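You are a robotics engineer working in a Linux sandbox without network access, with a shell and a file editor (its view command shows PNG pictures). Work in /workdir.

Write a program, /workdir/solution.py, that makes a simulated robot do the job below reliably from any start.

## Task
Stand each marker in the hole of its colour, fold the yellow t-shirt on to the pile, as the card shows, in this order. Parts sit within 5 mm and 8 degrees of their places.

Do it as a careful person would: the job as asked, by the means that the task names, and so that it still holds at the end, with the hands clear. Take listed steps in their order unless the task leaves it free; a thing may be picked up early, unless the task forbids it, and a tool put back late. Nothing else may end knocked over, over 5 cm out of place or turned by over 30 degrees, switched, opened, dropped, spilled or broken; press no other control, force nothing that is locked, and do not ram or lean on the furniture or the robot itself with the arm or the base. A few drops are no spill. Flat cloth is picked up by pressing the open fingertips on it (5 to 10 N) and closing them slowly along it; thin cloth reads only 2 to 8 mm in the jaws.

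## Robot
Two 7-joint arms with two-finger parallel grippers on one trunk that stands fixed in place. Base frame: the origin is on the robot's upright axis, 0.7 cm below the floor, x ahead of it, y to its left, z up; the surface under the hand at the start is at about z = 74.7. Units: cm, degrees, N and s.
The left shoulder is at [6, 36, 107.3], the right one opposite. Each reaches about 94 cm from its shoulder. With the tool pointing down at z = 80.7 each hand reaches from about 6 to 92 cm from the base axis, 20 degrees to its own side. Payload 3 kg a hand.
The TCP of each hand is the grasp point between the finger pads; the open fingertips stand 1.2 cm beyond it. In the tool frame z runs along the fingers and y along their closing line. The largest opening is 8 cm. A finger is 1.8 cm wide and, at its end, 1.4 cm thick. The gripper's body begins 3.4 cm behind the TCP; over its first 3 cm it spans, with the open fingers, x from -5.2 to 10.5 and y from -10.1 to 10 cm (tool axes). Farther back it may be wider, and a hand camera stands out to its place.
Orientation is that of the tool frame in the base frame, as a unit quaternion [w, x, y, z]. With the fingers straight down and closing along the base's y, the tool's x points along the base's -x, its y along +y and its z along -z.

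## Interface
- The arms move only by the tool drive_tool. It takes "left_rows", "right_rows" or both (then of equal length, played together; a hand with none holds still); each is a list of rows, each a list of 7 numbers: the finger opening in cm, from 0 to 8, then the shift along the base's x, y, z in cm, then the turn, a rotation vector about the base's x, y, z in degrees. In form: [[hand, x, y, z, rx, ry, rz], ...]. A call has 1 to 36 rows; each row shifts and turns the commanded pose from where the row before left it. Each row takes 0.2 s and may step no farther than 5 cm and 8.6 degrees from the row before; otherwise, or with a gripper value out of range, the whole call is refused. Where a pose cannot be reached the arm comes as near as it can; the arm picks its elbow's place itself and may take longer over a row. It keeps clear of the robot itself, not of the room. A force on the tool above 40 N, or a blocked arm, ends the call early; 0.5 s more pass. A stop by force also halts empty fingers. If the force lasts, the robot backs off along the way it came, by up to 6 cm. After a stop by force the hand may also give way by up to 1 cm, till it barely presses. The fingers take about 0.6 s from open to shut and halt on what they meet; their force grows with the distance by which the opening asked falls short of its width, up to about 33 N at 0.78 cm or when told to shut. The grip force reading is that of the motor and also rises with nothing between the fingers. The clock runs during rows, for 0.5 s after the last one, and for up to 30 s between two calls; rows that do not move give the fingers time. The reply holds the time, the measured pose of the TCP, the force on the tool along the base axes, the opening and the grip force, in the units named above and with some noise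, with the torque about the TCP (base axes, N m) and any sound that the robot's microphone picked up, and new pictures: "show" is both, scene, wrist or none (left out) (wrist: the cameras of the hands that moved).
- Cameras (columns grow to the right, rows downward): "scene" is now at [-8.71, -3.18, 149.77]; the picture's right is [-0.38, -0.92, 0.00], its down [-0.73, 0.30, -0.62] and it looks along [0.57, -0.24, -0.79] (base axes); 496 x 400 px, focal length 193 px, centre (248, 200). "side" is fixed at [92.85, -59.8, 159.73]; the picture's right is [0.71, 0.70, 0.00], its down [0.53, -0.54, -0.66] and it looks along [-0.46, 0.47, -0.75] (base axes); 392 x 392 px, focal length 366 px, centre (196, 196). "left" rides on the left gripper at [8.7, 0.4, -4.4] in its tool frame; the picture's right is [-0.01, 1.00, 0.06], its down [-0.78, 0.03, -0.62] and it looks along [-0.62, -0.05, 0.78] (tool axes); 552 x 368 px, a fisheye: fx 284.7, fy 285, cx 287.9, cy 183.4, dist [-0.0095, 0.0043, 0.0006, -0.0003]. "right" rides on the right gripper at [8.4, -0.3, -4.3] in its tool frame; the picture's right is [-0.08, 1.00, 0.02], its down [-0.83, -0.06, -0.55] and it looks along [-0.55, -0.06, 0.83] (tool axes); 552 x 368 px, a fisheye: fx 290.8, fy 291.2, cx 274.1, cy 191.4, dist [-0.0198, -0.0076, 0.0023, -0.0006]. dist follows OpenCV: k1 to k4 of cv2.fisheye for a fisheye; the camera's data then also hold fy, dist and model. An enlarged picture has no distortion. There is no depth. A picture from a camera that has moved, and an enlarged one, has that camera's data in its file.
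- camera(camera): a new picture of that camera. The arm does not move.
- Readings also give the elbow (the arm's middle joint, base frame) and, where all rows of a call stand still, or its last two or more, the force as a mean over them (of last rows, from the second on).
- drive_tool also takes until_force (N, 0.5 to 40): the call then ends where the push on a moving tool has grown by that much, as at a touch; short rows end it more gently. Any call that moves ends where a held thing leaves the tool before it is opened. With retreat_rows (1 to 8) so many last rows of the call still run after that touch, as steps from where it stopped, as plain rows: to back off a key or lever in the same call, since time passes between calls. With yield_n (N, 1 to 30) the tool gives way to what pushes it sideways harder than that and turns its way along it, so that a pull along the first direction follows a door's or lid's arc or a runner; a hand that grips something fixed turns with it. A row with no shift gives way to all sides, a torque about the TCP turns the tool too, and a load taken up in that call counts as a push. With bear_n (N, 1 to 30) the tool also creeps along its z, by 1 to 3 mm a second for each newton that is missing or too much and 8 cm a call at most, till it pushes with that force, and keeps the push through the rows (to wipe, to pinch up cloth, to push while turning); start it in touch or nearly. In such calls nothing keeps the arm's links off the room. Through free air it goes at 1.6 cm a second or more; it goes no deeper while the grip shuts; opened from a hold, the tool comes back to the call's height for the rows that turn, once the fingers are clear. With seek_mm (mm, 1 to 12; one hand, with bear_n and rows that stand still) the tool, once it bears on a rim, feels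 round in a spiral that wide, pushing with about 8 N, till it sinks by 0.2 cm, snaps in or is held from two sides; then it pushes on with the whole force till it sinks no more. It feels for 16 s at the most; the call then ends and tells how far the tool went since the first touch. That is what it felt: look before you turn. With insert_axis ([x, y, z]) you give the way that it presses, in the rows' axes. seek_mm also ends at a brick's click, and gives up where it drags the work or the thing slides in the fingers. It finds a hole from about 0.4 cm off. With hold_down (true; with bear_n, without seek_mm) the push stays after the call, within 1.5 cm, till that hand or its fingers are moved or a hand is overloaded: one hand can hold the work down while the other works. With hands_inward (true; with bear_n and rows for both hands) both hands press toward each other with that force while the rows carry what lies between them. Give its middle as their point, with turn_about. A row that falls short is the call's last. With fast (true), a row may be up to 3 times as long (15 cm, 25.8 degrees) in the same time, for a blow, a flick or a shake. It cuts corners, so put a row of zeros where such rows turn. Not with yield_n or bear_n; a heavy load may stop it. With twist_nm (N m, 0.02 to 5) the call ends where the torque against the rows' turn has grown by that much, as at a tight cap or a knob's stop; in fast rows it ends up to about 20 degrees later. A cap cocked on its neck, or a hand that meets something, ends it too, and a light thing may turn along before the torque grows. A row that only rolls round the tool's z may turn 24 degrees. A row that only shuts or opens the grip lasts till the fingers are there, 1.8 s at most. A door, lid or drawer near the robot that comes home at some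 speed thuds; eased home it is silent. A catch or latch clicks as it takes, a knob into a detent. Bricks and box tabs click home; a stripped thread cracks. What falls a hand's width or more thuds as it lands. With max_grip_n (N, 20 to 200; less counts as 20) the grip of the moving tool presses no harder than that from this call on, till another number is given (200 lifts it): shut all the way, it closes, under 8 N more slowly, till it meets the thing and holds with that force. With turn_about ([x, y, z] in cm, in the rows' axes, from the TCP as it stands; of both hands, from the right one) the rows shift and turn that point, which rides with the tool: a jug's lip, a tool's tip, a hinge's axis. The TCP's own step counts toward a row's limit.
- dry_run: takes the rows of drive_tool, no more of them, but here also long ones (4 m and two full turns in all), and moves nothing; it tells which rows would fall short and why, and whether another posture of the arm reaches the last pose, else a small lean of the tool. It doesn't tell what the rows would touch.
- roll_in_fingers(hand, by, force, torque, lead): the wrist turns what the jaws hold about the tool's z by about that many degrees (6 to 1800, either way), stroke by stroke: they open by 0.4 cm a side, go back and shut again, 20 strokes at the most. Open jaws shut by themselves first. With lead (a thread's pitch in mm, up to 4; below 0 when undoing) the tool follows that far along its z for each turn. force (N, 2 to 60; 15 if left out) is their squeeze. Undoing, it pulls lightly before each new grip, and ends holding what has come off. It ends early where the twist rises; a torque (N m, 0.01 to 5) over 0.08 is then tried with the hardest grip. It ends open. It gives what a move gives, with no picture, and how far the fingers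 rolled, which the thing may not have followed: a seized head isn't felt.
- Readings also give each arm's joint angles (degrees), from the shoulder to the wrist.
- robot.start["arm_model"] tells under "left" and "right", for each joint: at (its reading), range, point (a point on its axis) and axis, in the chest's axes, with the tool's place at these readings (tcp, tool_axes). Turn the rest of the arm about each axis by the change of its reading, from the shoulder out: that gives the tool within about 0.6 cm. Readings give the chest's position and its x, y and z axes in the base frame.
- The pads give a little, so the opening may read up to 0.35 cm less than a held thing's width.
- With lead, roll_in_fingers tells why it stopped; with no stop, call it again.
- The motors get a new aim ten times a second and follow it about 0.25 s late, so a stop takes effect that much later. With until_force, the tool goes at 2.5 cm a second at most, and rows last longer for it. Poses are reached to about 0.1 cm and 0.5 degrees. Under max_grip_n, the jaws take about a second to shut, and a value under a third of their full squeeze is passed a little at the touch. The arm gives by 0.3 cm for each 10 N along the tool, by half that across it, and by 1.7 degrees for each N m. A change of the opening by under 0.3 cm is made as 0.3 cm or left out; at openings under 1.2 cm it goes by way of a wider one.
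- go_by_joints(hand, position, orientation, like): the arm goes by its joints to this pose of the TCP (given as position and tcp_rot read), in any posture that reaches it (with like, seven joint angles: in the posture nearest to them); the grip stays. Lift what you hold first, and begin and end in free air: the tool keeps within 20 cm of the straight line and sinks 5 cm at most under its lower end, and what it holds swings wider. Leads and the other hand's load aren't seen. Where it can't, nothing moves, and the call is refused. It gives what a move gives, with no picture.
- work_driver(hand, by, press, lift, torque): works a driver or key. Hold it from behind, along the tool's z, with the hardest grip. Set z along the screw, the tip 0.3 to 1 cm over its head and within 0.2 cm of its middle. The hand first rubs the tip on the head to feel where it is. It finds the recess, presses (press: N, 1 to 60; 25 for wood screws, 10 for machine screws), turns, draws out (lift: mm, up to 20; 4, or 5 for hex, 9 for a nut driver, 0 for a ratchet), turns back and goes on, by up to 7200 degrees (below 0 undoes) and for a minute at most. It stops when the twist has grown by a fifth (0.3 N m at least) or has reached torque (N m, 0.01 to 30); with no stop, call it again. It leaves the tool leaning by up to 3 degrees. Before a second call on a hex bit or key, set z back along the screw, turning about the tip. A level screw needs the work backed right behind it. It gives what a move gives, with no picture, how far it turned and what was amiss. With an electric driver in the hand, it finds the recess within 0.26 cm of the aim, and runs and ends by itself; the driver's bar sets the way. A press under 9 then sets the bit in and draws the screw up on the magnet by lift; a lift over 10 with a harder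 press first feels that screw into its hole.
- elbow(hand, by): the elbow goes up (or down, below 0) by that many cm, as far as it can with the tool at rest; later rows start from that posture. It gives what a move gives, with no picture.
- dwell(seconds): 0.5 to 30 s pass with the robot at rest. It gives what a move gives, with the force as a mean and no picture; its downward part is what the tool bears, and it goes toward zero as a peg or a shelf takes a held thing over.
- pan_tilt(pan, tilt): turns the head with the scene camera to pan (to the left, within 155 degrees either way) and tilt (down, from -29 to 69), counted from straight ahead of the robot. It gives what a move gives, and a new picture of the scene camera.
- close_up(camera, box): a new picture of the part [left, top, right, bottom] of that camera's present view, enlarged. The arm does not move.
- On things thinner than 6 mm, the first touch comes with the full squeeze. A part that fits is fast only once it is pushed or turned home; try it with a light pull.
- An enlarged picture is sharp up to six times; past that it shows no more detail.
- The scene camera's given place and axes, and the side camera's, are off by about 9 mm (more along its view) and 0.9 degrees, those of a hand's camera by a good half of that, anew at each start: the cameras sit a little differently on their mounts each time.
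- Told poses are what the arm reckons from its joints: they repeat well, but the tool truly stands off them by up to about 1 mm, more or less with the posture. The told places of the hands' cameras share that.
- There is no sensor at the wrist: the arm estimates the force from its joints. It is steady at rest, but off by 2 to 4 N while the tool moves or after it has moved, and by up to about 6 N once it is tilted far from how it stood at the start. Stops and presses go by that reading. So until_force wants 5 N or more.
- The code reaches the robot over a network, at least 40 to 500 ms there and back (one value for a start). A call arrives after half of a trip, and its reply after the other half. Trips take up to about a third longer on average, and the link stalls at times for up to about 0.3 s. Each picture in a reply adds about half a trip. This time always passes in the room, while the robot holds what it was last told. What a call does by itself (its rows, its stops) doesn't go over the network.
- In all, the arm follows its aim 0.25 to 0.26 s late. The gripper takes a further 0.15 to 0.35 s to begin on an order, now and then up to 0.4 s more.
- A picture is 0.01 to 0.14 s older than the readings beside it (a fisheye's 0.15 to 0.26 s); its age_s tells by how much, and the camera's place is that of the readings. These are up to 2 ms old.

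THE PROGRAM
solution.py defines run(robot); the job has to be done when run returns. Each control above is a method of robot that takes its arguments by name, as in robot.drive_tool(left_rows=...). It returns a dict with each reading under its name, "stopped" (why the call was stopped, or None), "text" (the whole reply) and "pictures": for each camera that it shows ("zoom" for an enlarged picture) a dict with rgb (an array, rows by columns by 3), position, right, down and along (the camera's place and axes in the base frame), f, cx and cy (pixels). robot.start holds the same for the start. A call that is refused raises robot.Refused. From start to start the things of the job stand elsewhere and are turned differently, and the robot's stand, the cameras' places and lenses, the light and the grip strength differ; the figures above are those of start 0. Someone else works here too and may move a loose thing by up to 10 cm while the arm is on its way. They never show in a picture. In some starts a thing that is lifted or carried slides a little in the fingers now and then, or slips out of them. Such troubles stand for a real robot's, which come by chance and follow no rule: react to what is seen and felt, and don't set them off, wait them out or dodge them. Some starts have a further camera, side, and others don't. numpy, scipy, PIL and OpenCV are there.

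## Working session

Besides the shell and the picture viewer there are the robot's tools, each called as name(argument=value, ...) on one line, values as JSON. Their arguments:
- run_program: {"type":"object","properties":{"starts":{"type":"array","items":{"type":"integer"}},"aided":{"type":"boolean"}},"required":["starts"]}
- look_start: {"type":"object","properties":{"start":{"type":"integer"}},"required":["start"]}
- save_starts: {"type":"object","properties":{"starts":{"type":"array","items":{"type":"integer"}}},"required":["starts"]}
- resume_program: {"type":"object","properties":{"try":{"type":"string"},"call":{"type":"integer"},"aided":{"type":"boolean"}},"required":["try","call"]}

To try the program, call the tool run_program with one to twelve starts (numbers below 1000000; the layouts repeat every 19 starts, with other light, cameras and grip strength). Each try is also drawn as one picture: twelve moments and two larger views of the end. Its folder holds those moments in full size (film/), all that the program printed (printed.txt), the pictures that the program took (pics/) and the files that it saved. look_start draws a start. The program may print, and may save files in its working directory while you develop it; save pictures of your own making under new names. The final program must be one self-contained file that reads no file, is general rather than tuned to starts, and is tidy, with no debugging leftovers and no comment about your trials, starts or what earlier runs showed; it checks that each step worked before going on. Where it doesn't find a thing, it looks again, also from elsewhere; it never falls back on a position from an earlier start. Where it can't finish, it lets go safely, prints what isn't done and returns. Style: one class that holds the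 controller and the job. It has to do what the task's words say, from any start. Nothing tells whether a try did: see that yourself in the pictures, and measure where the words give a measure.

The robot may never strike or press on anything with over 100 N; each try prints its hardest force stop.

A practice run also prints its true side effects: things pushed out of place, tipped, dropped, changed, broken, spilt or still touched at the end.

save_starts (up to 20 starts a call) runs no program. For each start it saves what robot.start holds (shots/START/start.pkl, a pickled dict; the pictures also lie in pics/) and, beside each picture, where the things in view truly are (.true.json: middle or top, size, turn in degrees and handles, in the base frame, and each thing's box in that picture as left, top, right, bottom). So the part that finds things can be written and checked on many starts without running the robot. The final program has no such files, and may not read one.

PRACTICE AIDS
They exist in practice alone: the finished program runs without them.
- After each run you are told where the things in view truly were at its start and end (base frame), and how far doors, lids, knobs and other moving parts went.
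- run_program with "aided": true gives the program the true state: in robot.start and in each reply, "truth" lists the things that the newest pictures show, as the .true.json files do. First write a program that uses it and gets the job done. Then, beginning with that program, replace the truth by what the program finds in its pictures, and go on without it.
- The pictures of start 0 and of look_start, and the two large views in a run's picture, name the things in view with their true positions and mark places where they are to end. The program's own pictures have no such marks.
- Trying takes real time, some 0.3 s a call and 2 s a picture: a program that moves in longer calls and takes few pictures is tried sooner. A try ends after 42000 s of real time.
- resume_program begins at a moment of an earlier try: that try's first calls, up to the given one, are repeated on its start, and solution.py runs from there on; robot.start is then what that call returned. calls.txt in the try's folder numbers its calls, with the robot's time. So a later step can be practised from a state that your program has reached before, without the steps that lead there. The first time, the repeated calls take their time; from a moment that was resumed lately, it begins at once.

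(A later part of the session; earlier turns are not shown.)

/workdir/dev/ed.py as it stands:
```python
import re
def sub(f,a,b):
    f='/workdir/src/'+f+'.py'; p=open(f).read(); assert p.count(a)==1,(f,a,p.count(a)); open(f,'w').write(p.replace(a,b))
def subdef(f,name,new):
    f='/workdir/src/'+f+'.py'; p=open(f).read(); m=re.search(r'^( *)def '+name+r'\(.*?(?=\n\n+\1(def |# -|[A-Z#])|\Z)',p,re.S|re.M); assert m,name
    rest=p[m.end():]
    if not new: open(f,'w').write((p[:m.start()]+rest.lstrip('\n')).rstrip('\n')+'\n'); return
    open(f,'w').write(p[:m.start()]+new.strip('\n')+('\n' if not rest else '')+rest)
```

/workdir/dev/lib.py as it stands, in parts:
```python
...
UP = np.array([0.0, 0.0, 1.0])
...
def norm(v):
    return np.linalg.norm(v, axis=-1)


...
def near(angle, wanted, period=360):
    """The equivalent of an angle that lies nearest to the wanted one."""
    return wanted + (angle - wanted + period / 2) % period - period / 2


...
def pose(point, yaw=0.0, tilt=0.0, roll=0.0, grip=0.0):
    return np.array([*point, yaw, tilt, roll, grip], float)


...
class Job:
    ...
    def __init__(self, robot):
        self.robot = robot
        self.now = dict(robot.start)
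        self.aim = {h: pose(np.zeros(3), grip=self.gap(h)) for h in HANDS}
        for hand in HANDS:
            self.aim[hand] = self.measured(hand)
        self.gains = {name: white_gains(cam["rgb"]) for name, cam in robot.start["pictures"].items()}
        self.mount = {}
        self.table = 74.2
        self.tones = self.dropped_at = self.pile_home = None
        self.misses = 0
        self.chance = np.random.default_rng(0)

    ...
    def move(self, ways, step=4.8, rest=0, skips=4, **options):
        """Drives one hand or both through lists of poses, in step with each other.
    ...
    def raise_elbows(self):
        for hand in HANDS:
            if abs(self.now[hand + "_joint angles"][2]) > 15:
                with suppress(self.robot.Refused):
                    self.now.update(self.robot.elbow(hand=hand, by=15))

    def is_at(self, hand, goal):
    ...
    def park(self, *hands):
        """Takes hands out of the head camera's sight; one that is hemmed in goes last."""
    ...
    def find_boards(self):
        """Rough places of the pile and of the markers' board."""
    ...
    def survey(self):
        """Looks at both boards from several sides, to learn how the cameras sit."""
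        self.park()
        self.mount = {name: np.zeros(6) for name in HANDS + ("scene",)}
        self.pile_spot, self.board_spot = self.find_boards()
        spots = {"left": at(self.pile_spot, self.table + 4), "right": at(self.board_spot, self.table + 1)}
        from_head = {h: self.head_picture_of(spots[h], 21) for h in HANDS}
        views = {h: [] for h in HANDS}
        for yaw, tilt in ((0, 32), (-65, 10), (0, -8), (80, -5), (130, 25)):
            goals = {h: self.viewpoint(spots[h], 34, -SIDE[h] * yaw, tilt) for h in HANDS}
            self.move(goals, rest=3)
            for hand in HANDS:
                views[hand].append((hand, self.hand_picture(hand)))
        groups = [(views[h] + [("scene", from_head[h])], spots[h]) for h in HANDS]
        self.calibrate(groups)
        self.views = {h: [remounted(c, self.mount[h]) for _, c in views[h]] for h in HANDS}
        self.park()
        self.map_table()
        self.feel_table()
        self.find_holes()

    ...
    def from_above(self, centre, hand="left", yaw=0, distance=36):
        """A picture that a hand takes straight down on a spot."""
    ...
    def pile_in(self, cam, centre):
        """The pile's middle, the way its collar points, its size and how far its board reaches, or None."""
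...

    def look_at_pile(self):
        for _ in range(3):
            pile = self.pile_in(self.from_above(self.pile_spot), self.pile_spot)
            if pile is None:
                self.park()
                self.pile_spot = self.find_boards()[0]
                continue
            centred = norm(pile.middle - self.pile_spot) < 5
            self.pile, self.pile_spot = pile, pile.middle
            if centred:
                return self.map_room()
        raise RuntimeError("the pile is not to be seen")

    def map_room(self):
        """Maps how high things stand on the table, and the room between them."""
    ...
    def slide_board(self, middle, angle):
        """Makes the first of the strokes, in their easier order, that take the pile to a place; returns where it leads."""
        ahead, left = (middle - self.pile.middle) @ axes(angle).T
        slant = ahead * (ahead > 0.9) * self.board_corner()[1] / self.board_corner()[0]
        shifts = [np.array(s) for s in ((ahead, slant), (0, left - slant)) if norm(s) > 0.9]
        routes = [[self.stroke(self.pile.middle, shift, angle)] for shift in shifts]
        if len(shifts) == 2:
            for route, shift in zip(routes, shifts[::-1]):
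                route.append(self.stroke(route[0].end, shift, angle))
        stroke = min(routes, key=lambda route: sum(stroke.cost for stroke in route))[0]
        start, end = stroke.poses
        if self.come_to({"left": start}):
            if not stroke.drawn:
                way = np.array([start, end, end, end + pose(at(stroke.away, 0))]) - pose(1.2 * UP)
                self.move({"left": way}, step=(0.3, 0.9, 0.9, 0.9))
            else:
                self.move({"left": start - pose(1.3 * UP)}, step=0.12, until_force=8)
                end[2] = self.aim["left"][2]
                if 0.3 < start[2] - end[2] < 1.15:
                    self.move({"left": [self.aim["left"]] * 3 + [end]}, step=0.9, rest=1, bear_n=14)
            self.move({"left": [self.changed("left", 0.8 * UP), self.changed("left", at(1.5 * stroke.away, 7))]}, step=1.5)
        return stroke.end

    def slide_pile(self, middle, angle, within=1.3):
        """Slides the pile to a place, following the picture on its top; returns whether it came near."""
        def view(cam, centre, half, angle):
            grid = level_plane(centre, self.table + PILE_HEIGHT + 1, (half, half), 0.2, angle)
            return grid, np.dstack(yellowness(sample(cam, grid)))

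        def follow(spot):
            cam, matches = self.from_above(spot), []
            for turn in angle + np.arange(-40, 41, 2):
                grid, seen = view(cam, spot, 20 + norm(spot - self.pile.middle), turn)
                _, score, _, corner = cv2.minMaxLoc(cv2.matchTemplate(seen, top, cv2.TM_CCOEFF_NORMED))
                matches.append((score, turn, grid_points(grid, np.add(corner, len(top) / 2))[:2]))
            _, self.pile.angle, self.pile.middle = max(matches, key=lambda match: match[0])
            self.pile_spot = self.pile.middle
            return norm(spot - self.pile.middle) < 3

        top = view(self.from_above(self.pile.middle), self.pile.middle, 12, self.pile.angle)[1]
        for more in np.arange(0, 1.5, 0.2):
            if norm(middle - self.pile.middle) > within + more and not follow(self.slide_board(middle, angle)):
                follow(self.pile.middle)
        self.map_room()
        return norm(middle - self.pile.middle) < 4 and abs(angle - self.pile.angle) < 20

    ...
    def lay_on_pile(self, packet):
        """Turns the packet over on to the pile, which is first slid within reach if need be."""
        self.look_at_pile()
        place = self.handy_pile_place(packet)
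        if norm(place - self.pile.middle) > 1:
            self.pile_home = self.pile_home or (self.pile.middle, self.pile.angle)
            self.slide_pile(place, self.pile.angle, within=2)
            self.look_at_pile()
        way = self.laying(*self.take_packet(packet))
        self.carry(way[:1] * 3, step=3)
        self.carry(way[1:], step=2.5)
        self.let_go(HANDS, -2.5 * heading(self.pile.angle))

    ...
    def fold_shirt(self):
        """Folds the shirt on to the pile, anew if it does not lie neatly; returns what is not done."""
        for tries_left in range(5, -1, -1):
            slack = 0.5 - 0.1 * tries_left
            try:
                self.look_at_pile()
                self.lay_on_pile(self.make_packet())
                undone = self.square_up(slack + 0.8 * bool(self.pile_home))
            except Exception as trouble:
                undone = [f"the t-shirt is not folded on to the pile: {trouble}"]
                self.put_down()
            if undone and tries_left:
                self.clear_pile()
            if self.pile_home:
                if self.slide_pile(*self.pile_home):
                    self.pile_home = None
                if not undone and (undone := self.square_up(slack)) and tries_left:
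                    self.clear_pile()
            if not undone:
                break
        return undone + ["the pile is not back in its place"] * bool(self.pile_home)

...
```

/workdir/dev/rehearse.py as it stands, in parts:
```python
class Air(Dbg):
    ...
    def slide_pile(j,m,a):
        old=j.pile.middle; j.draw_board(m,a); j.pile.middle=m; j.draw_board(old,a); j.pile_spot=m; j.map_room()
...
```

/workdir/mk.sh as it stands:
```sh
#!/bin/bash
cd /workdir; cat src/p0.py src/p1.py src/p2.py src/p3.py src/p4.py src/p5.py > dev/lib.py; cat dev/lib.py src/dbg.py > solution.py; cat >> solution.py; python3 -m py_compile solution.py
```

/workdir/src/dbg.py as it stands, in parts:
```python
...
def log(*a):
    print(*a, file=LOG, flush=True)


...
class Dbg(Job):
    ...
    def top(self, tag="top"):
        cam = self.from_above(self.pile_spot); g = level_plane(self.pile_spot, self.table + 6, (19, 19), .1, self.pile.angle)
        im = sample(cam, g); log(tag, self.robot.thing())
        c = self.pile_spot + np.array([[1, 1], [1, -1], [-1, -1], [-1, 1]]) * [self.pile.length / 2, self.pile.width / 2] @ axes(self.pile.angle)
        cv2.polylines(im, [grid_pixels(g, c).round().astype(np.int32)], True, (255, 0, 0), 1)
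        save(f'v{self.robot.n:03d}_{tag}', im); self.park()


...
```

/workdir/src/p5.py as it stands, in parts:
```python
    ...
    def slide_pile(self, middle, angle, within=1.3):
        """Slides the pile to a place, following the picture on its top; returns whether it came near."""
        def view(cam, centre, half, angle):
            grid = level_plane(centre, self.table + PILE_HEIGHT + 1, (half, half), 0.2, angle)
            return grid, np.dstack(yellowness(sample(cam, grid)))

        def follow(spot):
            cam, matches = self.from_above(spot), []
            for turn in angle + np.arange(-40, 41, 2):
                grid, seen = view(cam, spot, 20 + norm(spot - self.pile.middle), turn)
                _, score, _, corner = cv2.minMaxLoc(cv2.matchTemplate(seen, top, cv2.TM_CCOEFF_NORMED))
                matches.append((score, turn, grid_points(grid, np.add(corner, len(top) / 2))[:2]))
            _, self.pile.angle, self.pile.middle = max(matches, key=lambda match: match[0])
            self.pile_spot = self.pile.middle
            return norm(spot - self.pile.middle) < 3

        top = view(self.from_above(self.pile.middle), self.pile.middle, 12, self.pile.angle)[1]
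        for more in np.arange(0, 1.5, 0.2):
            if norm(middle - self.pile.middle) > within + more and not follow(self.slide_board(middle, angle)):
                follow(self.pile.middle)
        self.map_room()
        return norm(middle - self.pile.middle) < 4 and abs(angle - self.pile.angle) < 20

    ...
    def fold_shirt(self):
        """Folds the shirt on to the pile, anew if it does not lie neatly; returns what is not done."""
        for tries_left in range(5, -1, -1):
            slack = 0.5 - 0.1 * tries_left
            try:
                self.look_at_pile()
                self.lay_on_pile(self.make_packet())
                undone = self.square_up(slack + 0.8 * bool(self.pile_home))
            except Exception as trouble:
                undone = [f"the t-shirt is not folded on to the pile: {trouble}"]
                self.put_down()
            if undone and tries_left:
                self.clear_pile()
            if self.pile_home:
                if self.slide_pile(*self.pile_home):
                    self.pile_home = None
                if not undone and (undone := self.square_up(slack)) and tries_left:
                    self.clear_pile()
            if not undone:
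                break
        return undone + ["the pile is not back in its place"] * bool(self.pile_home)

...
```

```bash
cd /workdir; cp -r src src_041; cd dev; python3 - <<'E'
from ed import *
sub('p5','''- pose(1.2 * UP)
                self.move({"left": way}, step=(0.3, 0.9, 0.9, 0.9))''','''- pose(1.15 * UP)
                self.move({"left": way}, step=(0.3, 0.9, 0.9, 0.9), until_force=15)''')
sub('p2',"self.tones = self.dropped_at = self.pile_home = None\n","self.tones = self.dropped_at = self.pile_home = None\n        self.pile_slid = False\n")
sub('p4','''            if centred:
                return self.map_room()''','''            if centred:
                if self.pile_home is None or not self.pile_slid and norm(pile.middle - self.pile_home[0]) > 4.5:
                    self.pile_home = pile.middle, pile.angle
                return self.map_room()''')
sub('p4','''    def look_at_pile(self):
''','''    def look_at_pile(self):
        """Finds the pile; its home is where it first stood, unless someone else has moved it."""
''')
sub('p5',"            self.pile_home = self.pile_home or (self.pile.middle, self.pile.angle)\n","            self.pile_slid = True\n")
sub('p5',"slack + 0.8 * bool(self.pile_home)","slack + 0.8 * self.pile_slid")
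sub('p5','''            if self.pile_home:
                if self.slide_pile(*self.pile_home):
                    self.pile_home = None
''','''            if self.pile_slid:
                self.pile_slid = not self.slide_pile(*self.pile_home)
''')
sub('p5','["the pile is not back in its place"] * bool(self.pile_home)','["the pile is not back in its place"] * self.pile_slid')
sub('p5','''        self.park()
        print(''','''        with suppress(self.robot.Refused):
            self.park()
        print(''')
sub('p5',"return norm(middle - self.pile.middle) < 4 and abs(angle - self.pile.angle) < 20","return bool(norm(middle - self.pile.middle) < 4 and abs(angle - self.pile.angle) < 20)")
E
cd ..; grep -n "pile_home\|pile_slid" src/*.py; cat dev/rehearse.py; cat dev/fake.py
```

```text
src/p2.py:15:        self.tones = self.dropped_at = self.pile_home = None
src/p2.py:16:        self.pile_slid = False
src/p4.py:46:                if self.pile_home is None or not self.pile_slid and norm(pile.middle - self.pile_home[0]) > 4.5:
src/p4.py:47:                    self.pile_home = pile.middle, pile.angle
src/p5.py:234:            self.pile_slid = True
src/p5.py:298:                undone = self.square_up(slack + 0.8 * self.pile_slid)
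src/p5.py:304:            if self.pile_slid:
src/p5.py:305:                self.pile_slid = not self.slide_pile(*self.pile_home)
src/p5.py:310:        return undone + ["the pile is not back in its place"] * self.pile_slid
class Air(Dbg):
    def seen_of(j,polys):
        g=level_plane(polys[0].mean(0),j.table,(38,38),.2); m=np.zeros(g.shape[:2],np.uint8)
        for p in polys: cv2.fillPoly(m,[grid_pixels(g,p).round().astype(np.int32)],1)
        m=m>0; j.s=SimpleNamespace(grid=g,mask=m,outline=outline_of(g,m),middle=g[m].mean(0)[:2],area=m.sum()*.04,face_up=False,picture=m); return j.s
    def look_at_shirt(j,*a): return j.s
    shirt_from_above=look_at_shirt
    def shirt_in(j,cam,g,t):
        m=norm(g[...,:2]-j.pile.middle)<9; return SimpleNamespace(mask=m)
    def tones_in(j,*a): return 0
    def from_above(j,c,*a): return dict(position=at(c,120),right=np.array([0,-1.,0]),down=np.array([-1.,0,0]),along=-UP,f=200,cx=200,cy=200,rgb=np.random.default_rng(0).integers(0,255,(400,400,3)))
    def slide_pile(j,m,a):
        old=j.pile.middle; j.draw_board(m,a); j.pile.middle=m; j.draw_board(old,a); j.pile_spot=m; j.map_room()
    def come_to(j,g):
        if sys._getframe(1).f_code.co_name=='draw_board': print('  draw',g['left'][[0,1,3,4]].round(),'pile',j.pile.middle.round(),round(j.pile.angle),'stretch %.0f'%stretch_of('left',g['left'][:3],tool_axes(g['left'][3:6])[:,2]),'twist %.0f'%(g['left'][3]-easy_yaw('left',g['left'])))
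        return Job.come_to(j,g)
    def holds(j,h): return True
    def look_at_hanging(j,h):
        j.k=getattr(j,'k',0)+1; return SimpleNamespace(face_up=j.k==1,by_hem=j.k<3,length=44)
    def pinch(j,g):
        r=Job.pinch(j,g)
        if not r: print('  no pinch',sys._getframe(1).f_code.co_name,{h:round(float(j.pinch_cost(h,p,*p[3:5])),1) for h,p in g.items()})
        return r
    def lay_out(j,end,trail,length,facing):
        log('lay',end,trail); j.seen_of(flaps(np.array([*(end+19.2*heading(trail)),trail,1,0,99.]))); j.facing=facing
        guarded(j,lambda:Job.lay_out(j,end,trail,length,facing)); j.park()
def run(robot):
    j=Air(Spy(robot)); j.survey(); j.map_room(); j.park()
    R=np.array([[1,1],[1,-1],[-1,-1],[-1,1.]])
    s=j.seen_of([j.middle+R*15]); guarded(j,lambda:j.spread_by_hem(s,end_corners(s.outline,0))); j.park()
    b=box_around(j.s.outline,j.facing,(.52,.92)); print(j.facing)
    guarded(j,lambda:j.fold_sides(j.s,b)); j.park()
    guarded(j,lambda:j.tuck_in(b)); j.park()
    j.seen_of([b.middle+R*[21,8.5]@axes(b.angle)]); guarded(j,lambda:j.fold_hem_up(*j.tuck_in(b))); j.park()
    s=j.seen_of([b.middle+(R*[11,9]-[12,0])@axes(b.angle)])
    guarded(j,lambda:j.lay_on_pile(box_around(s.outline,b.angle))); j.park()
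    j.seen_of([j.pile.middle+(R*[11,9]+2)@axes(j.pile.angle+5)]); guarded(j,lambda:j.square_up(0)); guarded(j,j.clear_pile)
    guarded(j,lambda:j.spread_by_far_ends(s)); guarded(j,lambda:j.trail_down('left',35))
    s=j.seen_of(flaps(np.array([*j.middle,30,1,40,5.]))[:1]); guarded(j,lambda:j.spread_by_sleeves(s,likely_cuffs(s.outline,np.array([*j.middle,30,1,40,5.]))))
# runs the rehearsal in solution.py against a perfect robot
import sys; sys.path.insert(0,'/workdir'); import os; os.chdir('/workdir/tmp')
from util import *
import solution as S, pickle
from solution import *
class R:
    class Refused(Exception): pass
    def __init__(s,n): s.start=pickle.load(open(f'/workdir/shots/{n}/start.pkl','rb')); s.now={k:v for k,v in s.start.items() if k!='pictures'}; s.now['stopped']=None; s.now['text']=''
    def drive_tool(s,**k):
        for h in HANDS:
            rows=k.get(h+'_rows'); assert rows is None or 0<len(rows)<=36
            for r in rows or []:
                assert norm(r[1:4])<=5 and norm(r[4:])<=8.6,r
                s.now[h+'_position']=(np.array(s.now[h+'_position'])+r[1:4]).round(2).tolist(); q=s.now[h+'_tcp_rot']
                q=(Rotation.from_rotvec(r[4:],degrees=True)*Rotation.from_quat(q[1:]+q[:1])).as_quat().tolist(); s.now[h+'_tcp_rot']=q[3:]+q[:3]
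        return dict(s.now)
    def go_by_joints(s,hand,position,orientation,like): s.now[hand+'_position']=position; s.now[hand+'_tcp_rot']=orientation; return dict(s.now)
for n in sys.argv[1:]:
    d=job_of(sorted(r for r in glob.glob('/workdir/runs/0[23]*_start*') if int(r.split('start')[1])%19==int(n) and glob.glob(r+'/state_*'))[-1]).__dict__; d.pop('aim')
    S.Job.survey=lambda j:j.__dict__.update(d); S.Job.find_holes=S.Job.look_at_pile=lambda j:0
    S.run(R(n)); print('ok',n)
```

```bash
cd /workdir; python3 - <<'E'
import re,glob,numpy as np
n=0
for f in sorted(glob.glob('runs/*/log.txt')):
    ps=[]
    for l in open(f):
        if l.startswith('SLID') or l.startswith('DRAW'): break
        m=re.match(r'pile namespace\(middle=array\((\[.*?\])',l)
        if m: ps.append(eval(m[1]))
    if len(ps)>1:
        n+=1
        d=np.linalg.norm(np.diff(ps,axis=0),axis=1)
        if d.max()>0.7: print(f,d.round(1))
print(n)
E
```

```text
runs/025_start39/log.txt [1.1]
runs/029_start63/log.txt [ 0.  23.2]
runs/030_start70/log.txt [0.  7.2]
runs/030_start76/log.txt [1.]
runs/030_start78/log.txt [1.4]
runs/031_start82/log.txt [ 0.  24.3]
runs/031_start88/log.txt [1.5 0.1]
runs/031_start93/log.txt [ 0.  14.8]
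runs/033_start107/log.txt [1.1]
runs/034_start105/log.txt [1.4]
runs/034_start107/log.txt [1.]
runs/041_start105/log.txt [1.5]
runs/041_start107/log.txt [1.1]
runs/041_start110/log.txt [2.  0.2]
58
```

```bash
cd /workdir/dev; python3 - <<'E'
from ed import *
sub('p2',"        self.pile_slid = False\n","")
subdef('p4','look_at_pile','''
    def look_at_pile(self):
        """Finds the pile. Its home is where it first stood, or where someone else has put it since."""
        expected, at_home = self.pile_spot, self.pile_home and not self.pile_astray()
        for _ in range(3):
            pile = self.pile_in(self.from_above(self.pile_spot), self.pile_spot)
            if pile is None:
                self.park()
                self.pile_spot = self.find_boards()[0]
                continue
            centred = norm(pile.middle - self.pile_spot) < 5
            self.pile, self.pile_spot = pile, pile.middle
            if centred:
                if not self.pile_home or at_home and norm(pile.middle - expected) > 4.5:
                    self.pile_home = pile.middle, pile.angle
                return self.map_room()
        raise RuntimeError("the pile is not to be seen")

    def pile_astray(self, by=2.5):
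        middle, angle = self.pile_home
        return bool(norm(self.pile.middle - middle) > by or abs(self.pile.angle - angle) > 25)
''')
sub('p5',"            self.pile_slid = True\n","")
sub('p5',"slack + 0.8 * self.pile_slid","slack + 0.8 * self.pile_astray()")
sub('p5','''            if self.pile_slid:
                self.pile_slid = not self.slide_pile(*self.pile_home)
''','''            if self.pile_astray():
                self.slide_pile(*self.pile_home)
''')
sub('p5','["the pile is not back in its place"] * self.pile_slid','["the pile is not back in its place"] * self.pile_astray(4.5)')
sub('p5',"        return bool(norm(middle - self.pile.middle) < 4 and abs(angle - self.pile.angle) < 20)\n","")
sub('p5',"Slides the pile to a place, following the picture on its top; returns whether it came near.","Slides the pile to a place, following the picture on its top.")
sub('p5','''        for tries_left in range(5, -1, -1):
            slack = 0.5 - 0.1 * tries_left
            try:
                self.look_at_pile()
                self.lay_on_pile''','''        for tries_left in range(5, -1, -1):
            slack = 0.5 - 0.1 * tries_left
            try:
                self.look_at_pile()
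                self.lay_on_pile''')
E
sed -n 285,335p ../src/p5.py
```

```text
                    self.carry([{"left": reaching("left", self.changed("left", z=self.table + 45))}], step=2.5)
                    self.trail_down("left", self.hang_from("left", self.middle))
            self.put_down()

    def fold_shirt(self):
        """Folds the shirt on to the pile, anew if it does not lie neatly; returns what is not done."""
        for tries_left in range(5, -1, -1):
            slack = 0.5 - 0.1 * tries_left
            try:
                self.look_at_pile()
                self.lay_on_pile(self.make_packet())
                undone = self.square_up(slack + 0.8 * self.pile_astray())
            except Exception as trouble:
                undone = [f"the t-shirt is not folded on to the pile: {trouble}"]
                self.put_down()
            if undone and tries_left:
                self.clear_pile()
            if self.pile_astray():
                self.slide_pile(*self.pile_home)
                if not undone and (undone := self.square_up(slack)) and tries_left:
                    self.clear_pile()
            if not undone:
                break
        return undone + ["the pile is not back in its place"] * self.pile_astray(4.5)

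    # -------------------------------------------------------------- the job

    def attempt(self, step, let_go, failure):
        """Runs a step, anew after letting go if it breaks off; returns what is not done."""
        for _ in range(3):
            try:
                return step() or []
            except Exception as trouble:
                undone = [f"{failure}: {trouble}"]
                with suppress(Exception):
                    let_go()
        return undone

    def run(self):
        markers = partial(self.attempt, self.stand_markers, self.lay_marker_down, "the markers do not all stand")
        undone = self.attempt(self.survey, self.park, "the markers do not stand") or markers()
        if undone:
            undone.append("the t-shirt is not folded")
        else:
            undone = self.attempt(self.fold_shirt, self.put_down, "the t-shirt is not on the pile in its place") + markers()
        with suppress(self.robot.Refused):
            self.park()
        print("Not done: " + "; ".join(undone) if undone else "Done.")


def run(robot):
```

```bash
cd /workdir/dev; python3 - <<'E'
from ed import *
sub('p5','''returns what is not done."""
        for tries_left in range(5, -1, -1):''','''returns what is not done."""
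        if not self.pile_home:
            self.look_at_pile()
        for tries_left in range(5, -1, -1):''')
E
cd ..; ./mk.sh </dev/null; cp dev/lib.py solution.py; python3 - <<'E'
import ast,builtins,re
src=open('/workdir/solution.py').read(); t=ast.parse(src)
defs=[n.name for n in ast.walk(t) if isinstance(n,ast.FunctionDef)]
for d in set(defs):
    if len(re.findall(r'\b'+d+r'\b',src))<2: print('unused',d)
attrs_set={n.attr for n in ast.walk(t) if isinstance(n,ast.Attribute) and isinstance(n.ctx,ast.Store) and getattr(n.value,'id','')=='self'}
attrs_get={n.attr for n in ast.walk(t) if isinstance(n,ast.Attribute) and isinstance(n.ctx,ast.Load) and getattr(n.value,'id','')=='self'}
print('never set',attrs_get-attrs_set-set(defs),'never read',attrs_set-attrs_get)
names={n.id for n in ast.walk(t) if isinstance(n,ast.Name) and isinstance(n.ctx,ast.Load)}
st={n.id for n in ast.walk(t) if isinstance(n,ast.Name) and isinstance(n.ctx,ast.Store)}|{a.arg for n in ast.walk(t) if isinstance(n,ast.arguments) for a in n.args+[x for x in (n.vararg,n.kwarg) if x]}
print('undefined',names-st-set(defs)-set(dir(builtins))); print('stored only',st-names)
print(len(src.splitlines()),max(map(len,src.splitlines())))
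E
tail -5 solution.py; cp solution.py final_042.py
```

```text
unused __init__
never set set() never read set()
undefined {'cv2', 'partial', 'suppress', 'Rotation', 'Job', 'ndimage', 'trouble', 'SimpleNamespace', 'np', 'optimize'}
stored only {'_', 'CUFF_LOW', 'NECK', 'SHOULDER', 'ARMPIT'}
1956 138
        print("Not done: " + "; ".join(undone) if undone else "Done.")


def run(robot):
    Job(robot).run()
```

run_program(starts=[119,120,121,122,123,124,125,126,127,128,129,130])

```text
start 119: the program ran to its end; ended at 866 s after 294 calls; force stops 4, the hardest at 49 N; side effects: none; picture: runs/042_start119/film.png
truly, at the start (base frame, cm): fabric marker middle [47.0, -20.9, 74.5], turned -138.0 degrees; fabric marker middle [52.1, -19.6, 74.5], turned -166.0 degrees; fabric marker middle [41.2, -21.1, 74.5], turned 24.0 degrees; yellow t-shirt middle [39.0, 18.2, 76.5], its own corners (two of the hem, then the upper outer ends) [[42.5, 23.3, 73.4], [38.1, 17.0, 74.8], [30.3, 23.1, 73.7], [48.8, 11.9, 73.4]], the middle of its top edge [31.4, 20.5, 73.4], 19% lying open; marker board middle [50.5, -19.6, 73.6], turned -86.0 degrees; marker stand middle [59.8, -19.0, 75.8], turned -86.0 degrees; folding card middle [86.7, 20.4, 86.5], turned -83.0 degrees
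truly, at the end (base frame, cm): fabric marker middle [59.8, -14.8, 80.1], turned -11.0 degrees; fabric marker middle [60.1, -19.1, 80.1], turned -11.0 degrees; fabric marker middle [60.3, -23.3, 80.1], turned -12.0 degrees; yellow t-shirt middle [48.3, 54.3, 79.2], its own corners (two of the hem, then the upper outer ends) [[52.7, 63.8, 78.3], [57.8, 57.0, 79.0], [47.9, 60.2, 79.8], [53.5, 53.0, 80.3]], the middle of its top edge [56.4, 61.5, 78.0], 26% lying open
Done.

start 120: the program ran to its end; ended at 710 s after 244 calls; force stops 0; side effects: none; picture: runs/042_start120/film.png
truly, at the start (base frame, cm): fabric marker middle [48.9, -24.5, 75.6], turned 7.0 degrees; fabric marker middle [55.2, -24.5, 75.6], turned -24.0 degrees; fabric marker middle [43.5, -22.9, 75.6], turned -7.0 degrees; yellow t-shirt middle [54.6, 16.4, 77.5], its own corners (two of the hem, then the upper outer ends) [[46.7, 16.6, 74.5], [54.0, 16.9, 74.4], [58.7, 6.2, 74.4], [49.8, 24.5, 74.4]], the middle of its top edge [62.8, 13.5, 74.8], 20% lying open; marker board middle [53.0, -23.6, 74.6], turned -95.0 degrees; marker stand middle [61.8, -24.5, 76.9], turned -95.0 degrees; folding card middle [96.0, 2.5, 87.6], turned -105.0 degrees; folded t-shirt middle [65.7, 50.2, 77.9]
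truly, at the end (base frame, cm): fabric marker middle [62.2, -20.3, 81.4], turned -20.0 degrees; fabric marker middle [61.8, -24.5, 81.4], turned -20.0 degrees; fabric marker middle [61.4, -28.9, 81.4], turned -21.0 degrees; yellow t-shirt middle [65.6, 50.0, 80.4], its own corners (two of the hem, then the upper outer ends) [[70.4, 55.7, 79.9], [74.7, 47.1, 79.4], [67.4, 51.1, 81.4], [65.7, 51.2, 80.1]], the middle of its top edge [77.2, 53.9, 78.5], 28% lying open
Done.

start 121: the program ran to its end; ended at 1986 s after 597 calls; force stops 0; side effects: none; picture: runs/042_start121/film.png
truly, at the start (base frame, cm): fabric marker middle [49.2, -30.8, 75.8], turned -165.0 degrees; fabric marker middle [54.1, -30.8, 75.8], turned 19.0 degrees; fabric marker middle [44.1, -32.2, 75.8], turned 23.0 degrees; yellow t-shirt middle [48.2, 5.6, 77.3], its own corners (two of the hem, then the upper outer ends) [[51.8, 7.5, 74.6], [44.4, 8.2, 74.6], [37.7, 5.0, 74.6], [50.6, -2.3, 74.6]], the middle of its top edge [39.8, 2.6, 75.6], 22% lying open; marker board middle [52.7, -31.7, 74.8], turned -84.0 degrees; marker stand middle [61.9, -30.6, 77.3], turned -84.0 degrees; tea towel middle [72.0, -71.8, 76.2], its own corners [[60.9, -77.2, 74.6], [69.2, -71.4, 74.6], [80.5, -77.1, 74.6], [68.3, -61.8, 74.6]], 24% lying open
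truly, at the end (base frame, cm): fabric marker middle [61.5, -26.0, 82.1], turned -9.0 degrees; fabric marker middle [62.1, -30.7, 82.1], turned -9.0 degrees; fabric marker middle [62.5, -35.4, 82.1], turned -9.0 degrees; yellow t-shirt middle [44.4, 30.5, 80.0], its own corners (two of the hem, then the upper outer ends) [[51.5, 33.5, 79.9], [55.7, 29.5, 79.9], [44.3, 37.6, 80.0], [48.1, 35.7, 80.3]], the middle of its top edge [55.3, 31.6, 80.1], 24% lying open
Not done: the pile is not back in its place

start 122: the program ran to its end; ended at 708 s after 240 calls; force stops 0; side effects: none; picture: runs/042_start122/film.png
truly, at the start (base frame, cm): fabric marker middle [50.5, -44.1, 76.1], turned -179.0 degrees; fabric marker middle [55.4, -44.7, 76.1], turned 20.0 degrees; fabric marker middle [43.8, -46.3, 76.1], turned 21.0 degrees; yellow t-shirt middle [45.2, -5.7, 78.0], its own corners (two of the hem, then the upper outer ends) [[50.2, -1.9, 75.0], [46.0, -4.6, 75.0], [36.0, -10.5, 74.9], [54.4, -7.8, 74.9]], the middle of its top edge [43.7, -14.0, 75.1], 21% lying open; marker board middle [53.6, -43.7, 75.1], turned -78.0 degrees; marker stand middle [62.9, -41.7, 77.6], turned -78.0 degrees
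truly, at the end (base frame, cm): fabric marker middle [62.0, -37.1, 82.4], turned -3.0 degrees; fabric marker middle [63.0, -41.8, 82.4], turned -14.0 degrees; fabric marker middle [64.0, -46.4, 82.4], turned -23.0 degrees; yellow t-shirt middle [49.3, 30.9, 80.9], its own corners (two of the hem, then the upper outer ends) [[55.6, 36.5, 79.6], [57.1, 25.6, 80.0], [52.4, 35.0, 80.9], [49.7, 34.5, 81.1]], the middle of its top edge [61.9, 31.1, 79.6], 28% lying open
Done.

start 123: the program ran to its end; ended at 952 s after 318 calls; force stops 0; side effects: none; picture: runs/042_start123/film.png
truly, at the start (base frame, cm): fabric marker middle [50.0, -42.1, 74.6], turned -20.0 degrees; fabric marker middle [55.1, -42.1, 74.6], turned -16.0 degrees; fabric marker middle [42.8, -40.5, 74.6], turned 3.0 degrees; yellow t-shirt middle [53.7, -5.3, 75.8], its own corners (two of the hem, then the upper outer ends) [[62.1, -8.1, 73.4], [56.7, -5.4, 73.4], [48.7, 6.6, 73.3], [57.3, -11.8, 73.3]], the middle of its top edge [44.4, -0.5, 73.8], 22% lying open; marker board middle [53.0, -42.5, 73.5], turned -101.0 degrees; marker stand middle [61.8, -44.3, 76.0], turned -101.0 degrees
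truly, at the end (base frame, cm): fabric marker middle [62.7, -40.5, 80.8], turned -2.0 degrees; fabric marker middle [61.8, -45.3, 80.8], turned -28.0 degrees; fabric marker middle [61.0, -49.9, 80.8], turned -34.0 degrees; yellow t-shirt middle [64.0, 28.9, 79.3], its own corners (two of the hem, then the upper outer ends) [[71.8, 29.8, 78.3], [70.7, 23.1, 77.9], [65.8, 30.3, 78.5], [70.4, 34.0, 80.3]], the middle of its top edge [75.5, 25.6, 77.9], 28% lying open
Done.

start 124: the program ran to its end; ended at 845 s after 275 calls; force stops 1, the hardest at 40 N; side effects: none; picture: runs/042_start124/film.png
truly, at the start (base frame, cm): fabric marker middle [43.3, -42.3, 74.7], turned -3.0 degrees; fabric marker middle [48.3, -42.9, 74.7], turned 14.0 degrees; fabric marker middle [37.1, -43.6, 74.7], turned -168.0 degrees; yellow t-shirt middle [44.8, -1.6, 76.6], its own corners (two of the hem, then the upper outer ends) [[36.9, -2.1, 73.5], [44.1, -1.2, 73.5], [49.7, -11.5, 73.5], [39.3, 6.1, 73.5]], the middle of its top edge [53.2, -3.9, 73.9], 20% lying open; marker board middle [46.8, -42.3, 73.7], turned -84.0 degrees; marker stand middle [55.7, -41.4, 76.2], turned -84.0 degrees; folding card middle [87.0, -10.3, 86.6], turned -106.0 degrees
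truly, at the end (base frame, cm): fabric marker middle [55.1, -36.6, 81.1], turned -8.0 degrees; fabric marker middle [55.7, -41.4, 81.1], turned -11.0 degrees; fabric marker middle [56.2, -46.3, 81.1], turned -12.0 degrees; yellow t-shirt middle [56.8, 31.4, 79.5], its own corners (two of the hem, then the upper outer ends) [[61.4, 38.8, 79.4], [64.6, 33.5, 79.4], [55.1, 37.3, 78.9], [55.1, 38.6, 79.9]], the middle of its top edge [65.5, 37.8, 78.2], 26% lying open
Done.

start 125: the program ran to its end; ended at 1061 s after 332 calls; force stops 0; side effects: none; picture: runs/042_start125/film.png
truly, at the start (base frame, cm): fabric marker middle [37.8, -52.3, 75.8], turned -35.0 degrees; fabric marker middle [44.9, -52.6, 75.8], turned 171.0 degrees; fabric marker middle [33.6, -52.0, 75.8], turned -26.0 degrees; yellow t-shirt middle [45.4, -14.8, 77.6], its own corners (two of the hem, then the upper outer ends) [[41.3, -20.0, 75.6], [39.7, -19.7, 74.7], [47.7, -23.7, 74.6], [37.8, -7.4, 74.6]], the middle of its top edge [51.9, -16.8, 75.0], 19% lying open; marker board middle [43.0, -53.4, 74.8], turned -98.0 degrees; marker stand middle [51.9, -54.5, 77.1], turned -98.0 degrees; folded t-shirt middle [57.1, 19.0, 78.1]; folding card middle [86.1, -17.4, 87.8], turned -86.0 degrees; folded t-shirt middle [57.4, 19.2, 76.1]; shirt board middle [56.9, 19.5, 74.8], turned -111.0 degrees
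truly, at the end (base frame, cm): fabric marker middle [52.6, -50.3, 81.5], turned -23.0 degrees; fabric marker middle [52.0, -54.6, 81.5], turned -23.0 degrees; fabric marker middle [51.4, -58.9, 81.5], turned -23.0 degrees; yellow t-shirt middle [55.5, 18.4, 79.9], its own corners (two of the hem, then the upper outer ends) [[63.3, 19.0, 78.7], [64.3, 13.2, 80.1], [57.7, 17.4, 78.4], [61.5, 25.1, 80.1]], the middle of its top edge [66.0, 13.0, 79.4], 26% lying open
Done.

start 126: the program ran to its end; ended at 2202 s after 641 calls; force stops 0; side effects: none; picture: runs/042_start126/film.png
truly, at the start (base frame, cm): fabric marker middle [51.1, -47.6, 75.1], turned -178.0 degrees; fabric marker middle [55.5, -46.5, 75.1], turned -176.0 degrees; fabric marker middle [47.4, -50.3, 75.1], turned 177.0 degrees; yellow t-shirt middle [44.9, -10.2, 77.4], its own corners (two of the hem, then the upper outer ends) [[37.8, -13.0, 74.0], [44.4, -14.9, 74.0], [54.9, -10.4, 74.1], [34.9, -10.0, 73.9]], the middle of its top edge [42.0, -11.2, 74.1], 18% lying open; marker board middle [55.4, -46.9, 74.1], turned -69.0 degrees; marker stand middle [64.2, -43.6, 76.6], turned -69.0 degrees; folded t-shirt middle [58.4, 20.8, 77.4]; folded t-shirt middle [58.6, 21.2, 75.4]; shirt board middle [58.1, 21.1, 74.1], turned -78.0 degrees
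truly, at the end (base frame, cm): fabric marker middle [62.2, -39.0, 81.5], turned -12.0 degrees; fabric marker middle [63.7, -43.5, 81.5], turned -27.0 degrees; fabric marker middle [65.1, -48.1, 81.5], turned -39.0 degrees; yellow t-shirt middle [58.0, 19.5, 79.3], its own corners (two of the hem, then the upper outer ends) [[64.1, 27.6, 78.9], [64.4, 16.9, 79.2], [60.3, 21.8, 78.4], [64.3, 20.6, 79.4]], the middle of its top edge [69.6, 22.2, 78.5], 30% lying open
Done.

start 127: the program ran to its end; ended at 1281 s after 383 calls; force stops 0; side effects: none; picture: runs/042_start127/film.png
truly, at the start (base frame, cm): fabric marker middle [43.6, -36.3, 74.6], turned -7.0 degrees; fabric marker middle [49.8, -38.3, 74.6], turned 167.0 degrees; fabric marker middle [39.1, -37.1, 74.6], turned -22.0 degrees; yellow t-shirt middle [44.5, 3.3, 76.5], its own corners (two of the hem, then the upper outer ends) [[36.7, 2.2, 73.4], [43.8, 3.7, 73.4], [50.1, -6.2, 73.4], [38.5, 10.5, 73.4]], the middle of its top edge [53.0, 1.7, 73.8], 20% lying open; marker board middle [48.9, -36.9, 73.6], turned -95.0 degrees; marker stand middle [58.0, -37.6, 75.9], turned -95.0 degrees
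truly, at the end (base frame, cm): fabric marker middle [58.4, -33.3, 80.2], turned -19.0 degrees; fabric marker middle [58.1, -37.5, 80.2], turned -19.0 degrees; fabric marker middle [57.8, -41.8, 80.2], turned -19.0 degrees; yellow t-shirt middle [50.5, 39.1, 79.2], its own corners (two of the hem, then the upper outer ends) [[56.9, 46.4, 78.9], [59.7, 39.4, 79.3], [51.9, 43.9, 79.4], [51.4, 46.4, 79.3]], the middle of its top edge [59.8, 45.1, 78.4], 27% lying open
Done.

start 128: the program ran to its end; ended at 869 s after 305 calls; force stops 0; side effects: none; picture: runs/042_start128/film.png
truly, at the start (base frame, cm): fabric marker middle [45.3, -37.0, 76.1], turned -179.0 degrees; fabric marker middle [49.8, -36.5, 76.1], turned 6.0 degrees; fabric marker middle [40.8, -37.8, 76.1], turned 179.0 degrees; yellow t-shirt middle [41.4, 2.9, 77.5], its own corners (two of the hem, then the upper outer ends) [[36.9, -0.1, 74.8], [38.4, 3.1, 77.6], [49.1, -1.4, 74.8], [37.8, 11.5, 74.8]], the middle of its top edge [52.1, 3.6, 75.9], 21% lying open; marker board middle [49.7, -36.7, 75.0], turned -92.0 degrees; marker stand middle [59.0, -37.0, 77.5], turned -92.0 degrees
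truly, at the end (base frame, cm): fabric marker middle [59.2, -32.5, 82.3], turned -24.0 degrees; fabric marker middle [59.0, -37.3, 82.3], turned -17.0 degrees; fabric marker middle [58.8, -41.9, 82.3], turned -17.0 degrees; yellow t-shirt middle [38.5, 35.6, 80.7], its own corners (two of the hem, then the upper outer ends) [[45.9, 36.9, 80.0], [46.4, 31.1, 80.0], [41.1, 37.7, 81.1], [42.2, 42.6, 80.7]], the middle of its top edge [49.4, 35.6, 79.4], 26% lying open; folded t-shirt middle [39.9, 34.9, 78.1]
Done.

start 129: the program ran to its end; ended at 586 s after 217 calls; force stops 1, the hardest at 40 N; side effects: none; picture: runs/042_start129/film.png
truly, at the start (base frame, cm): fabric marker middle [49.3, -47.5, 74.3], turned -12.0 degrees; fabric marker middle [54.5, -46.0, 74.3], turned -14.0 degrees; fabric marker middle [44.0, -48.2, 74.3], turned 10.0 degrees; yellow t-shirt middle [54.1, -8.5, 75.7], its own corners (two of the hem, then the upper outer ends) [[59.4, -5.2, 73.2], [53.0, -5.2, 73.2], [43.9, -5.7, 74.9], [57.6, -14.5, 73.2]], the middle of its top edge [43.6, -3.1, 73.9], 19% lying open; folded t-shirt middle [56.5, 18.6, 76.6]; marker board middle [53.9, -47.5, 73.4], turned -83.0 degrees; folded t-shirt middle [56.8, 18.9, 74.6]; shirt board middle [56.2, 18.9, 73.4], turned -87.0 degrees; marker stand middle [63.1, -46.3, 75.6], turned -83.0 degrees
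truly, at the end (base frame, cm): fabric marker middle [62.6, -42.2, 79.9], turned -13.0 degrees; fabric marker middle [63.1, -46.4, 79.9], turned -6.0 degrees; fabric marker middle [63.7, -50.6, 79.9], turned -1.0 degrees; yellow t-shirt middle [55.8, 18.7, 79.2], its own corners (two of the hem, then the upper outer ends) [[61.2, 23.6, 77.8], [60.8, 18.1, 77.8], [62.6, 17.7, 78.0], [59.5, 21.2, 80.5]], the middle of its top edge [68.1, 19.2, 77.8], 28% lying open
Done.

start 130: the program ran to its end; ended at 753 s after 261 calls; force stops 0; side effects: none; picture: runs/042_start130/film.png
truly, at the start (base frame, cm): fabric marker middle [51.6, -44.0, 75.5], turned 173.0 degrees; fabric marker middle [55.6, -43.1, 75.5], turned -15.0 degrees; fabric marker middle [46.7, -42.6, 75.5], turned -28.0 degrees; yellow t-shirt middle [46.3, -6.4, 77.2], its own corners (two of the hem, then the upper outer ends) [[57.2, -5.1, 74.4], [49.9, -4.6, 74.3], [47.1, -11.7, 74.3], [43.5, -14.8, 74.3]], the middle of its top edge [38.0, -9.6, 74.3], 23% lying open; marker board middle [55.2, -43.2, 74.5], turned -92.0 degrees; folding card middle [93.7, -7.0, 87.5], turned -84.0 degrees; marker stand middle [64.2, -43.4, 76.9], turned -92.0 degrees
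truly, at the end (base frame, cm): fabric marker middle [64.5, -38.9, 81.5], turned -16.0 degrees; fabric marker middle [64.4, -43.3, 81.5], turned -21.0 degrees; fabric marker middle [64.3, -47.8, 81.5], turned -31.0 degrees; yellow t-shirt middle [58.3, 29.1, 80.2], its own corners (two of the hem, then the upper outer ends) [[67.1, 29.4, 79.6], [65.7, 25.0, 79.0], [63.1, 23.2, 80.6], [65.1, 33.5, 80.7]], the middle of its top edge [69.2, 24.5, 79.0], 26% lying open
Done.
```

```bash
cd /workdir; ls runs/042_start121 runs/042_start121/film; ls runs/042_start121/pics | tail -40; tail -90 runs/042_start121/calls.txt | cut -c1-200; cat dev/util.py
```

```text
runs/042_start121:
calls.txt
film
film.png
pics
printed.txt
solution.py

runs/042_start121/film:
00_0s.png
01_47s.png
02_104s.png
03_168s.png
04_264s.png
05_434s.png
06_679s.png
07_848s.png
08_1054s.png
09_1315s.png
10_1627s.png
11_1986s.png
571_right.json
571_right.png
581_right.json
581_right.png
591_left.json
591_left.png
593_left.json
593_left.png
595_left.json
595_left.png
600_left.json
600_left.png
602_left.json
602_left.png
604_left.json
604_left.png
616_left.json
616_left.png
618_left.json
618_left.png
623_left.json
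623_left.png
628_left.json
628_left.png
633_left.json
633_left.png
639_left.json
639_left.png
644_left.json
644_left.png
649_left.json
649_left.png
654_left.json
654_left.png
659_left.json
659_left.png
661_left.json
661_left.png
662_zoom.json
662_zoom.png
508 1702.9 s camera
509 1706.3 s drive_tool
510 1712.5 s drive_tool
511 1713.4 s elbow
512 1714.2 s elbow
513 1716.1 s drive_tool
514 1721.1 s drive_tool
515 1722.6 s go_by_joints
516 1726.7 s drive_tool
517 1726.7 s camera
518 1730.1 s drive_tool
519 1737.5 s drive_tool
520 1741.5 s drive_tool
521 1746.8 s drive_tool
522 1749.8 s drive_tool
523 1756.0 s drive_tool
524 1757.8 s go_by_joints
525 1763.2 s go_by_joints
526 1767.4 s drive_tool
527 1767.4 s camera
528 1771.5 s drive_tool
529 1771.5 s camera
530 1773.6 s drive_tool
531 1773.6 s camera
532 1779.0 s drive_tool
533 1787.8 s drive_tool
534 1789.6 s drive_tool
535 1794.4 s drive_tool
536 1794.4 s camera
537 1797.0 s drive_tool
538 1797.0 s camera
539 1800.5 s drive_tool
540 1800.5 s camera
541 1806.9 s drive_tool
542 1811.8 s drive_tool
543 1814.9 s drive_tool
544 1818.9 s drive_tool
545 1822.7 s drive_tool
546 1826.3 s drive_tool
547 1831.4 s drive_tool
548 1833.2 s go_by_joints
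549 1835.0 s go_by_joints
550 1838.1 s drive_tool
551 1838.2 s camera
552 1840.2 s drive_tool
553 1840.3 s camera
554 1846.9 s drive_tool
555 1849.6 s drive_tool
556 1851.4 s drive_tool
557 1857.6 s drive_tool
558 1857.6 s camera
559 1864.5 s drive_tool
560 1867.2 s drive_tool
561 1869.0 s drive_tool
562 1875.1 s drive_tool
563 1875.2 s camera
564 1882.0 s drive_tool
565 1884.8 s drive_tool
566 1886.5 s drive_tool
567 1892.7 s drive_tool
568 1892.8 s camera
569 1899.6 s drive_tool
570 1902.4 s drive_tool
571 1904.1 s drive_tool
572 1910.3 s drive_tool
573 1910.4 s camera
574 1917.2 s drive_tool
575 1919.9 s drive_tool
576 1921.7 s drive_tool
577 1927.9 s drive_tool
578 1927.9 s camera
579 1934.7 s drive_tool
580 1937.5 s drive_tool
581 1939.2 s drive_tool
582 1945.4 s drive_tool
583 1945.5 s camera
584 1952.3 s drive_tool
585 1955.0 s drive_tool
586 1956.8 s drive_tool
587 1963.0 s drive_tool
588 1963.0 s camera
589 1969.8 s drive_tool
590 1972.6 s drive_tool
591 1974.5 s drive_tool
592 1980.7 s drive_tool
593 1980.7 s camera
594 1983.0 s drive_tool
595 1983.0 s camera
596 1983.2 s close_up
597 1985.8 s drive_tool
import json,glob,sys,os
import numpy as np, cv2
from PIL import Image
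def load(f):
    f=f.replace('.png','')
    c=json.load(open(f+'.json'))
    for k in ('position','right','down','along','dist'):
        if k in c: c[k]=np.array(c[k],float)
    c['rgb']=np.array(Image.open(f+'.png').convert('RGB'))
    return c
def sheet(ims,n,out='/workdir/tmp/a.png',labels=None):
    ims=[np.dstack([i]*3) if i.ndim==2 else i for i in ims]
    h=max(i.shape[0] for i in ims);w=max(i.shape[1] for i in ims)
    M=np.zeros((h*((len(ims)+n-1)//n),w*min(n,len(ims)),3),np.uint8)
    for k,i in enumerate(ims):
        M[k//n*h:k//n*h+i.shape[0],k%n*w:k%n*w+i.shape[1]]=i
        if labels: cv2.putText(M,str(labels[k]),(k%n*w+2,k//n*h+12),0,.42,(255,255,255),1)
    Image.fromarray(M).save(out)
def offline(run):
    """Job after the survey, rebuilt from a run's pictures."""
    import lib,pickle
    from lib import at,remounted,HANDS
    fs=[f for f in sorted(glob.glob(run+'/pics/*.png')) if '/000_' not in f]
    P=[load(f) for f in fs[:19]]
    j=lib.Job.__new__(lib.Job); j.mount={n:np.zeros(6) for n in HANDS+('scene',)}; j.table=74.2
    class R:
        def pan_tilt(s,**k): return {'pictures':{'scene':P.pop(0)}}
        def close_up(s,**k): return {'pictures':{'zoom':P.pop(0)}}
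        def camera(s,camera): return {'pictures':{camera:P.pop(0)}}
    j.robot=R(); j.park=j.move=j.travel=j.feel_table=lambda *a,**k:True
    while P[1]['rgb'].shape==P[0]['rgb'].shape and abs(P[1]['f']-P[0]['f'])<1: P.pop(0)
    keep=P[2]
    j.survey(); P[:]=[keep]
    return j
def job_of(run):
    import lib,pickle
    j=lib.Job.__new__(lib.Job); j.__dict__.update(pickle.load(open(sorted(glob.glob(run+'/state_*.pkl'),key=os.path.getmtime)[0],'rb'))); return j
def draw_lay(im,g,lay,col):
    import lib
    for f in lib.flaps(lay): cv2.polylines(im,[np.round(lib.grid_pixels(g,f)).astype(np.int32)],True,col,1)
def pics(run):
    """call number -> picture file"""
    fs=sorted((f for f in glob.glob(run+'/pics/*.png') if '/000_' not in f),key=lambda f:int(os.path.basename(f).split('_')[0]))
    ns=[int(l.split()[0][1:]) for l in open(run+'/log.txt') if l[0]=='#' and l.split()[3] in ('close_up','camera','pan_tilt')]
    return dict(zip(ns,fs))
def looks(run):
    """(call, tag, truth) for each look at the shirt"""
    n=0; out=[]
    for l in open(run+'/log.txt'):
        if l[0]=='#': n=int(l.split()[0][1:])
        elif l.startswith('seen'): out.append((n,l.split()[1],eval(l[l.index('{'):]) if '{' in l else None))
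    return out
def seen_at(run,n,height=0.5,j=None):
    import lib
    j=j or job_of(run); cam=lib.remounted(load(pics(run)[n]),j.mount['scene'])
    g=lib.level_plane(j.middle,j.table+height,(38,38),0.2); s=j.shirt_in(cam,g,j.tones)
    if s: s.cam=cam
    return j,s
```

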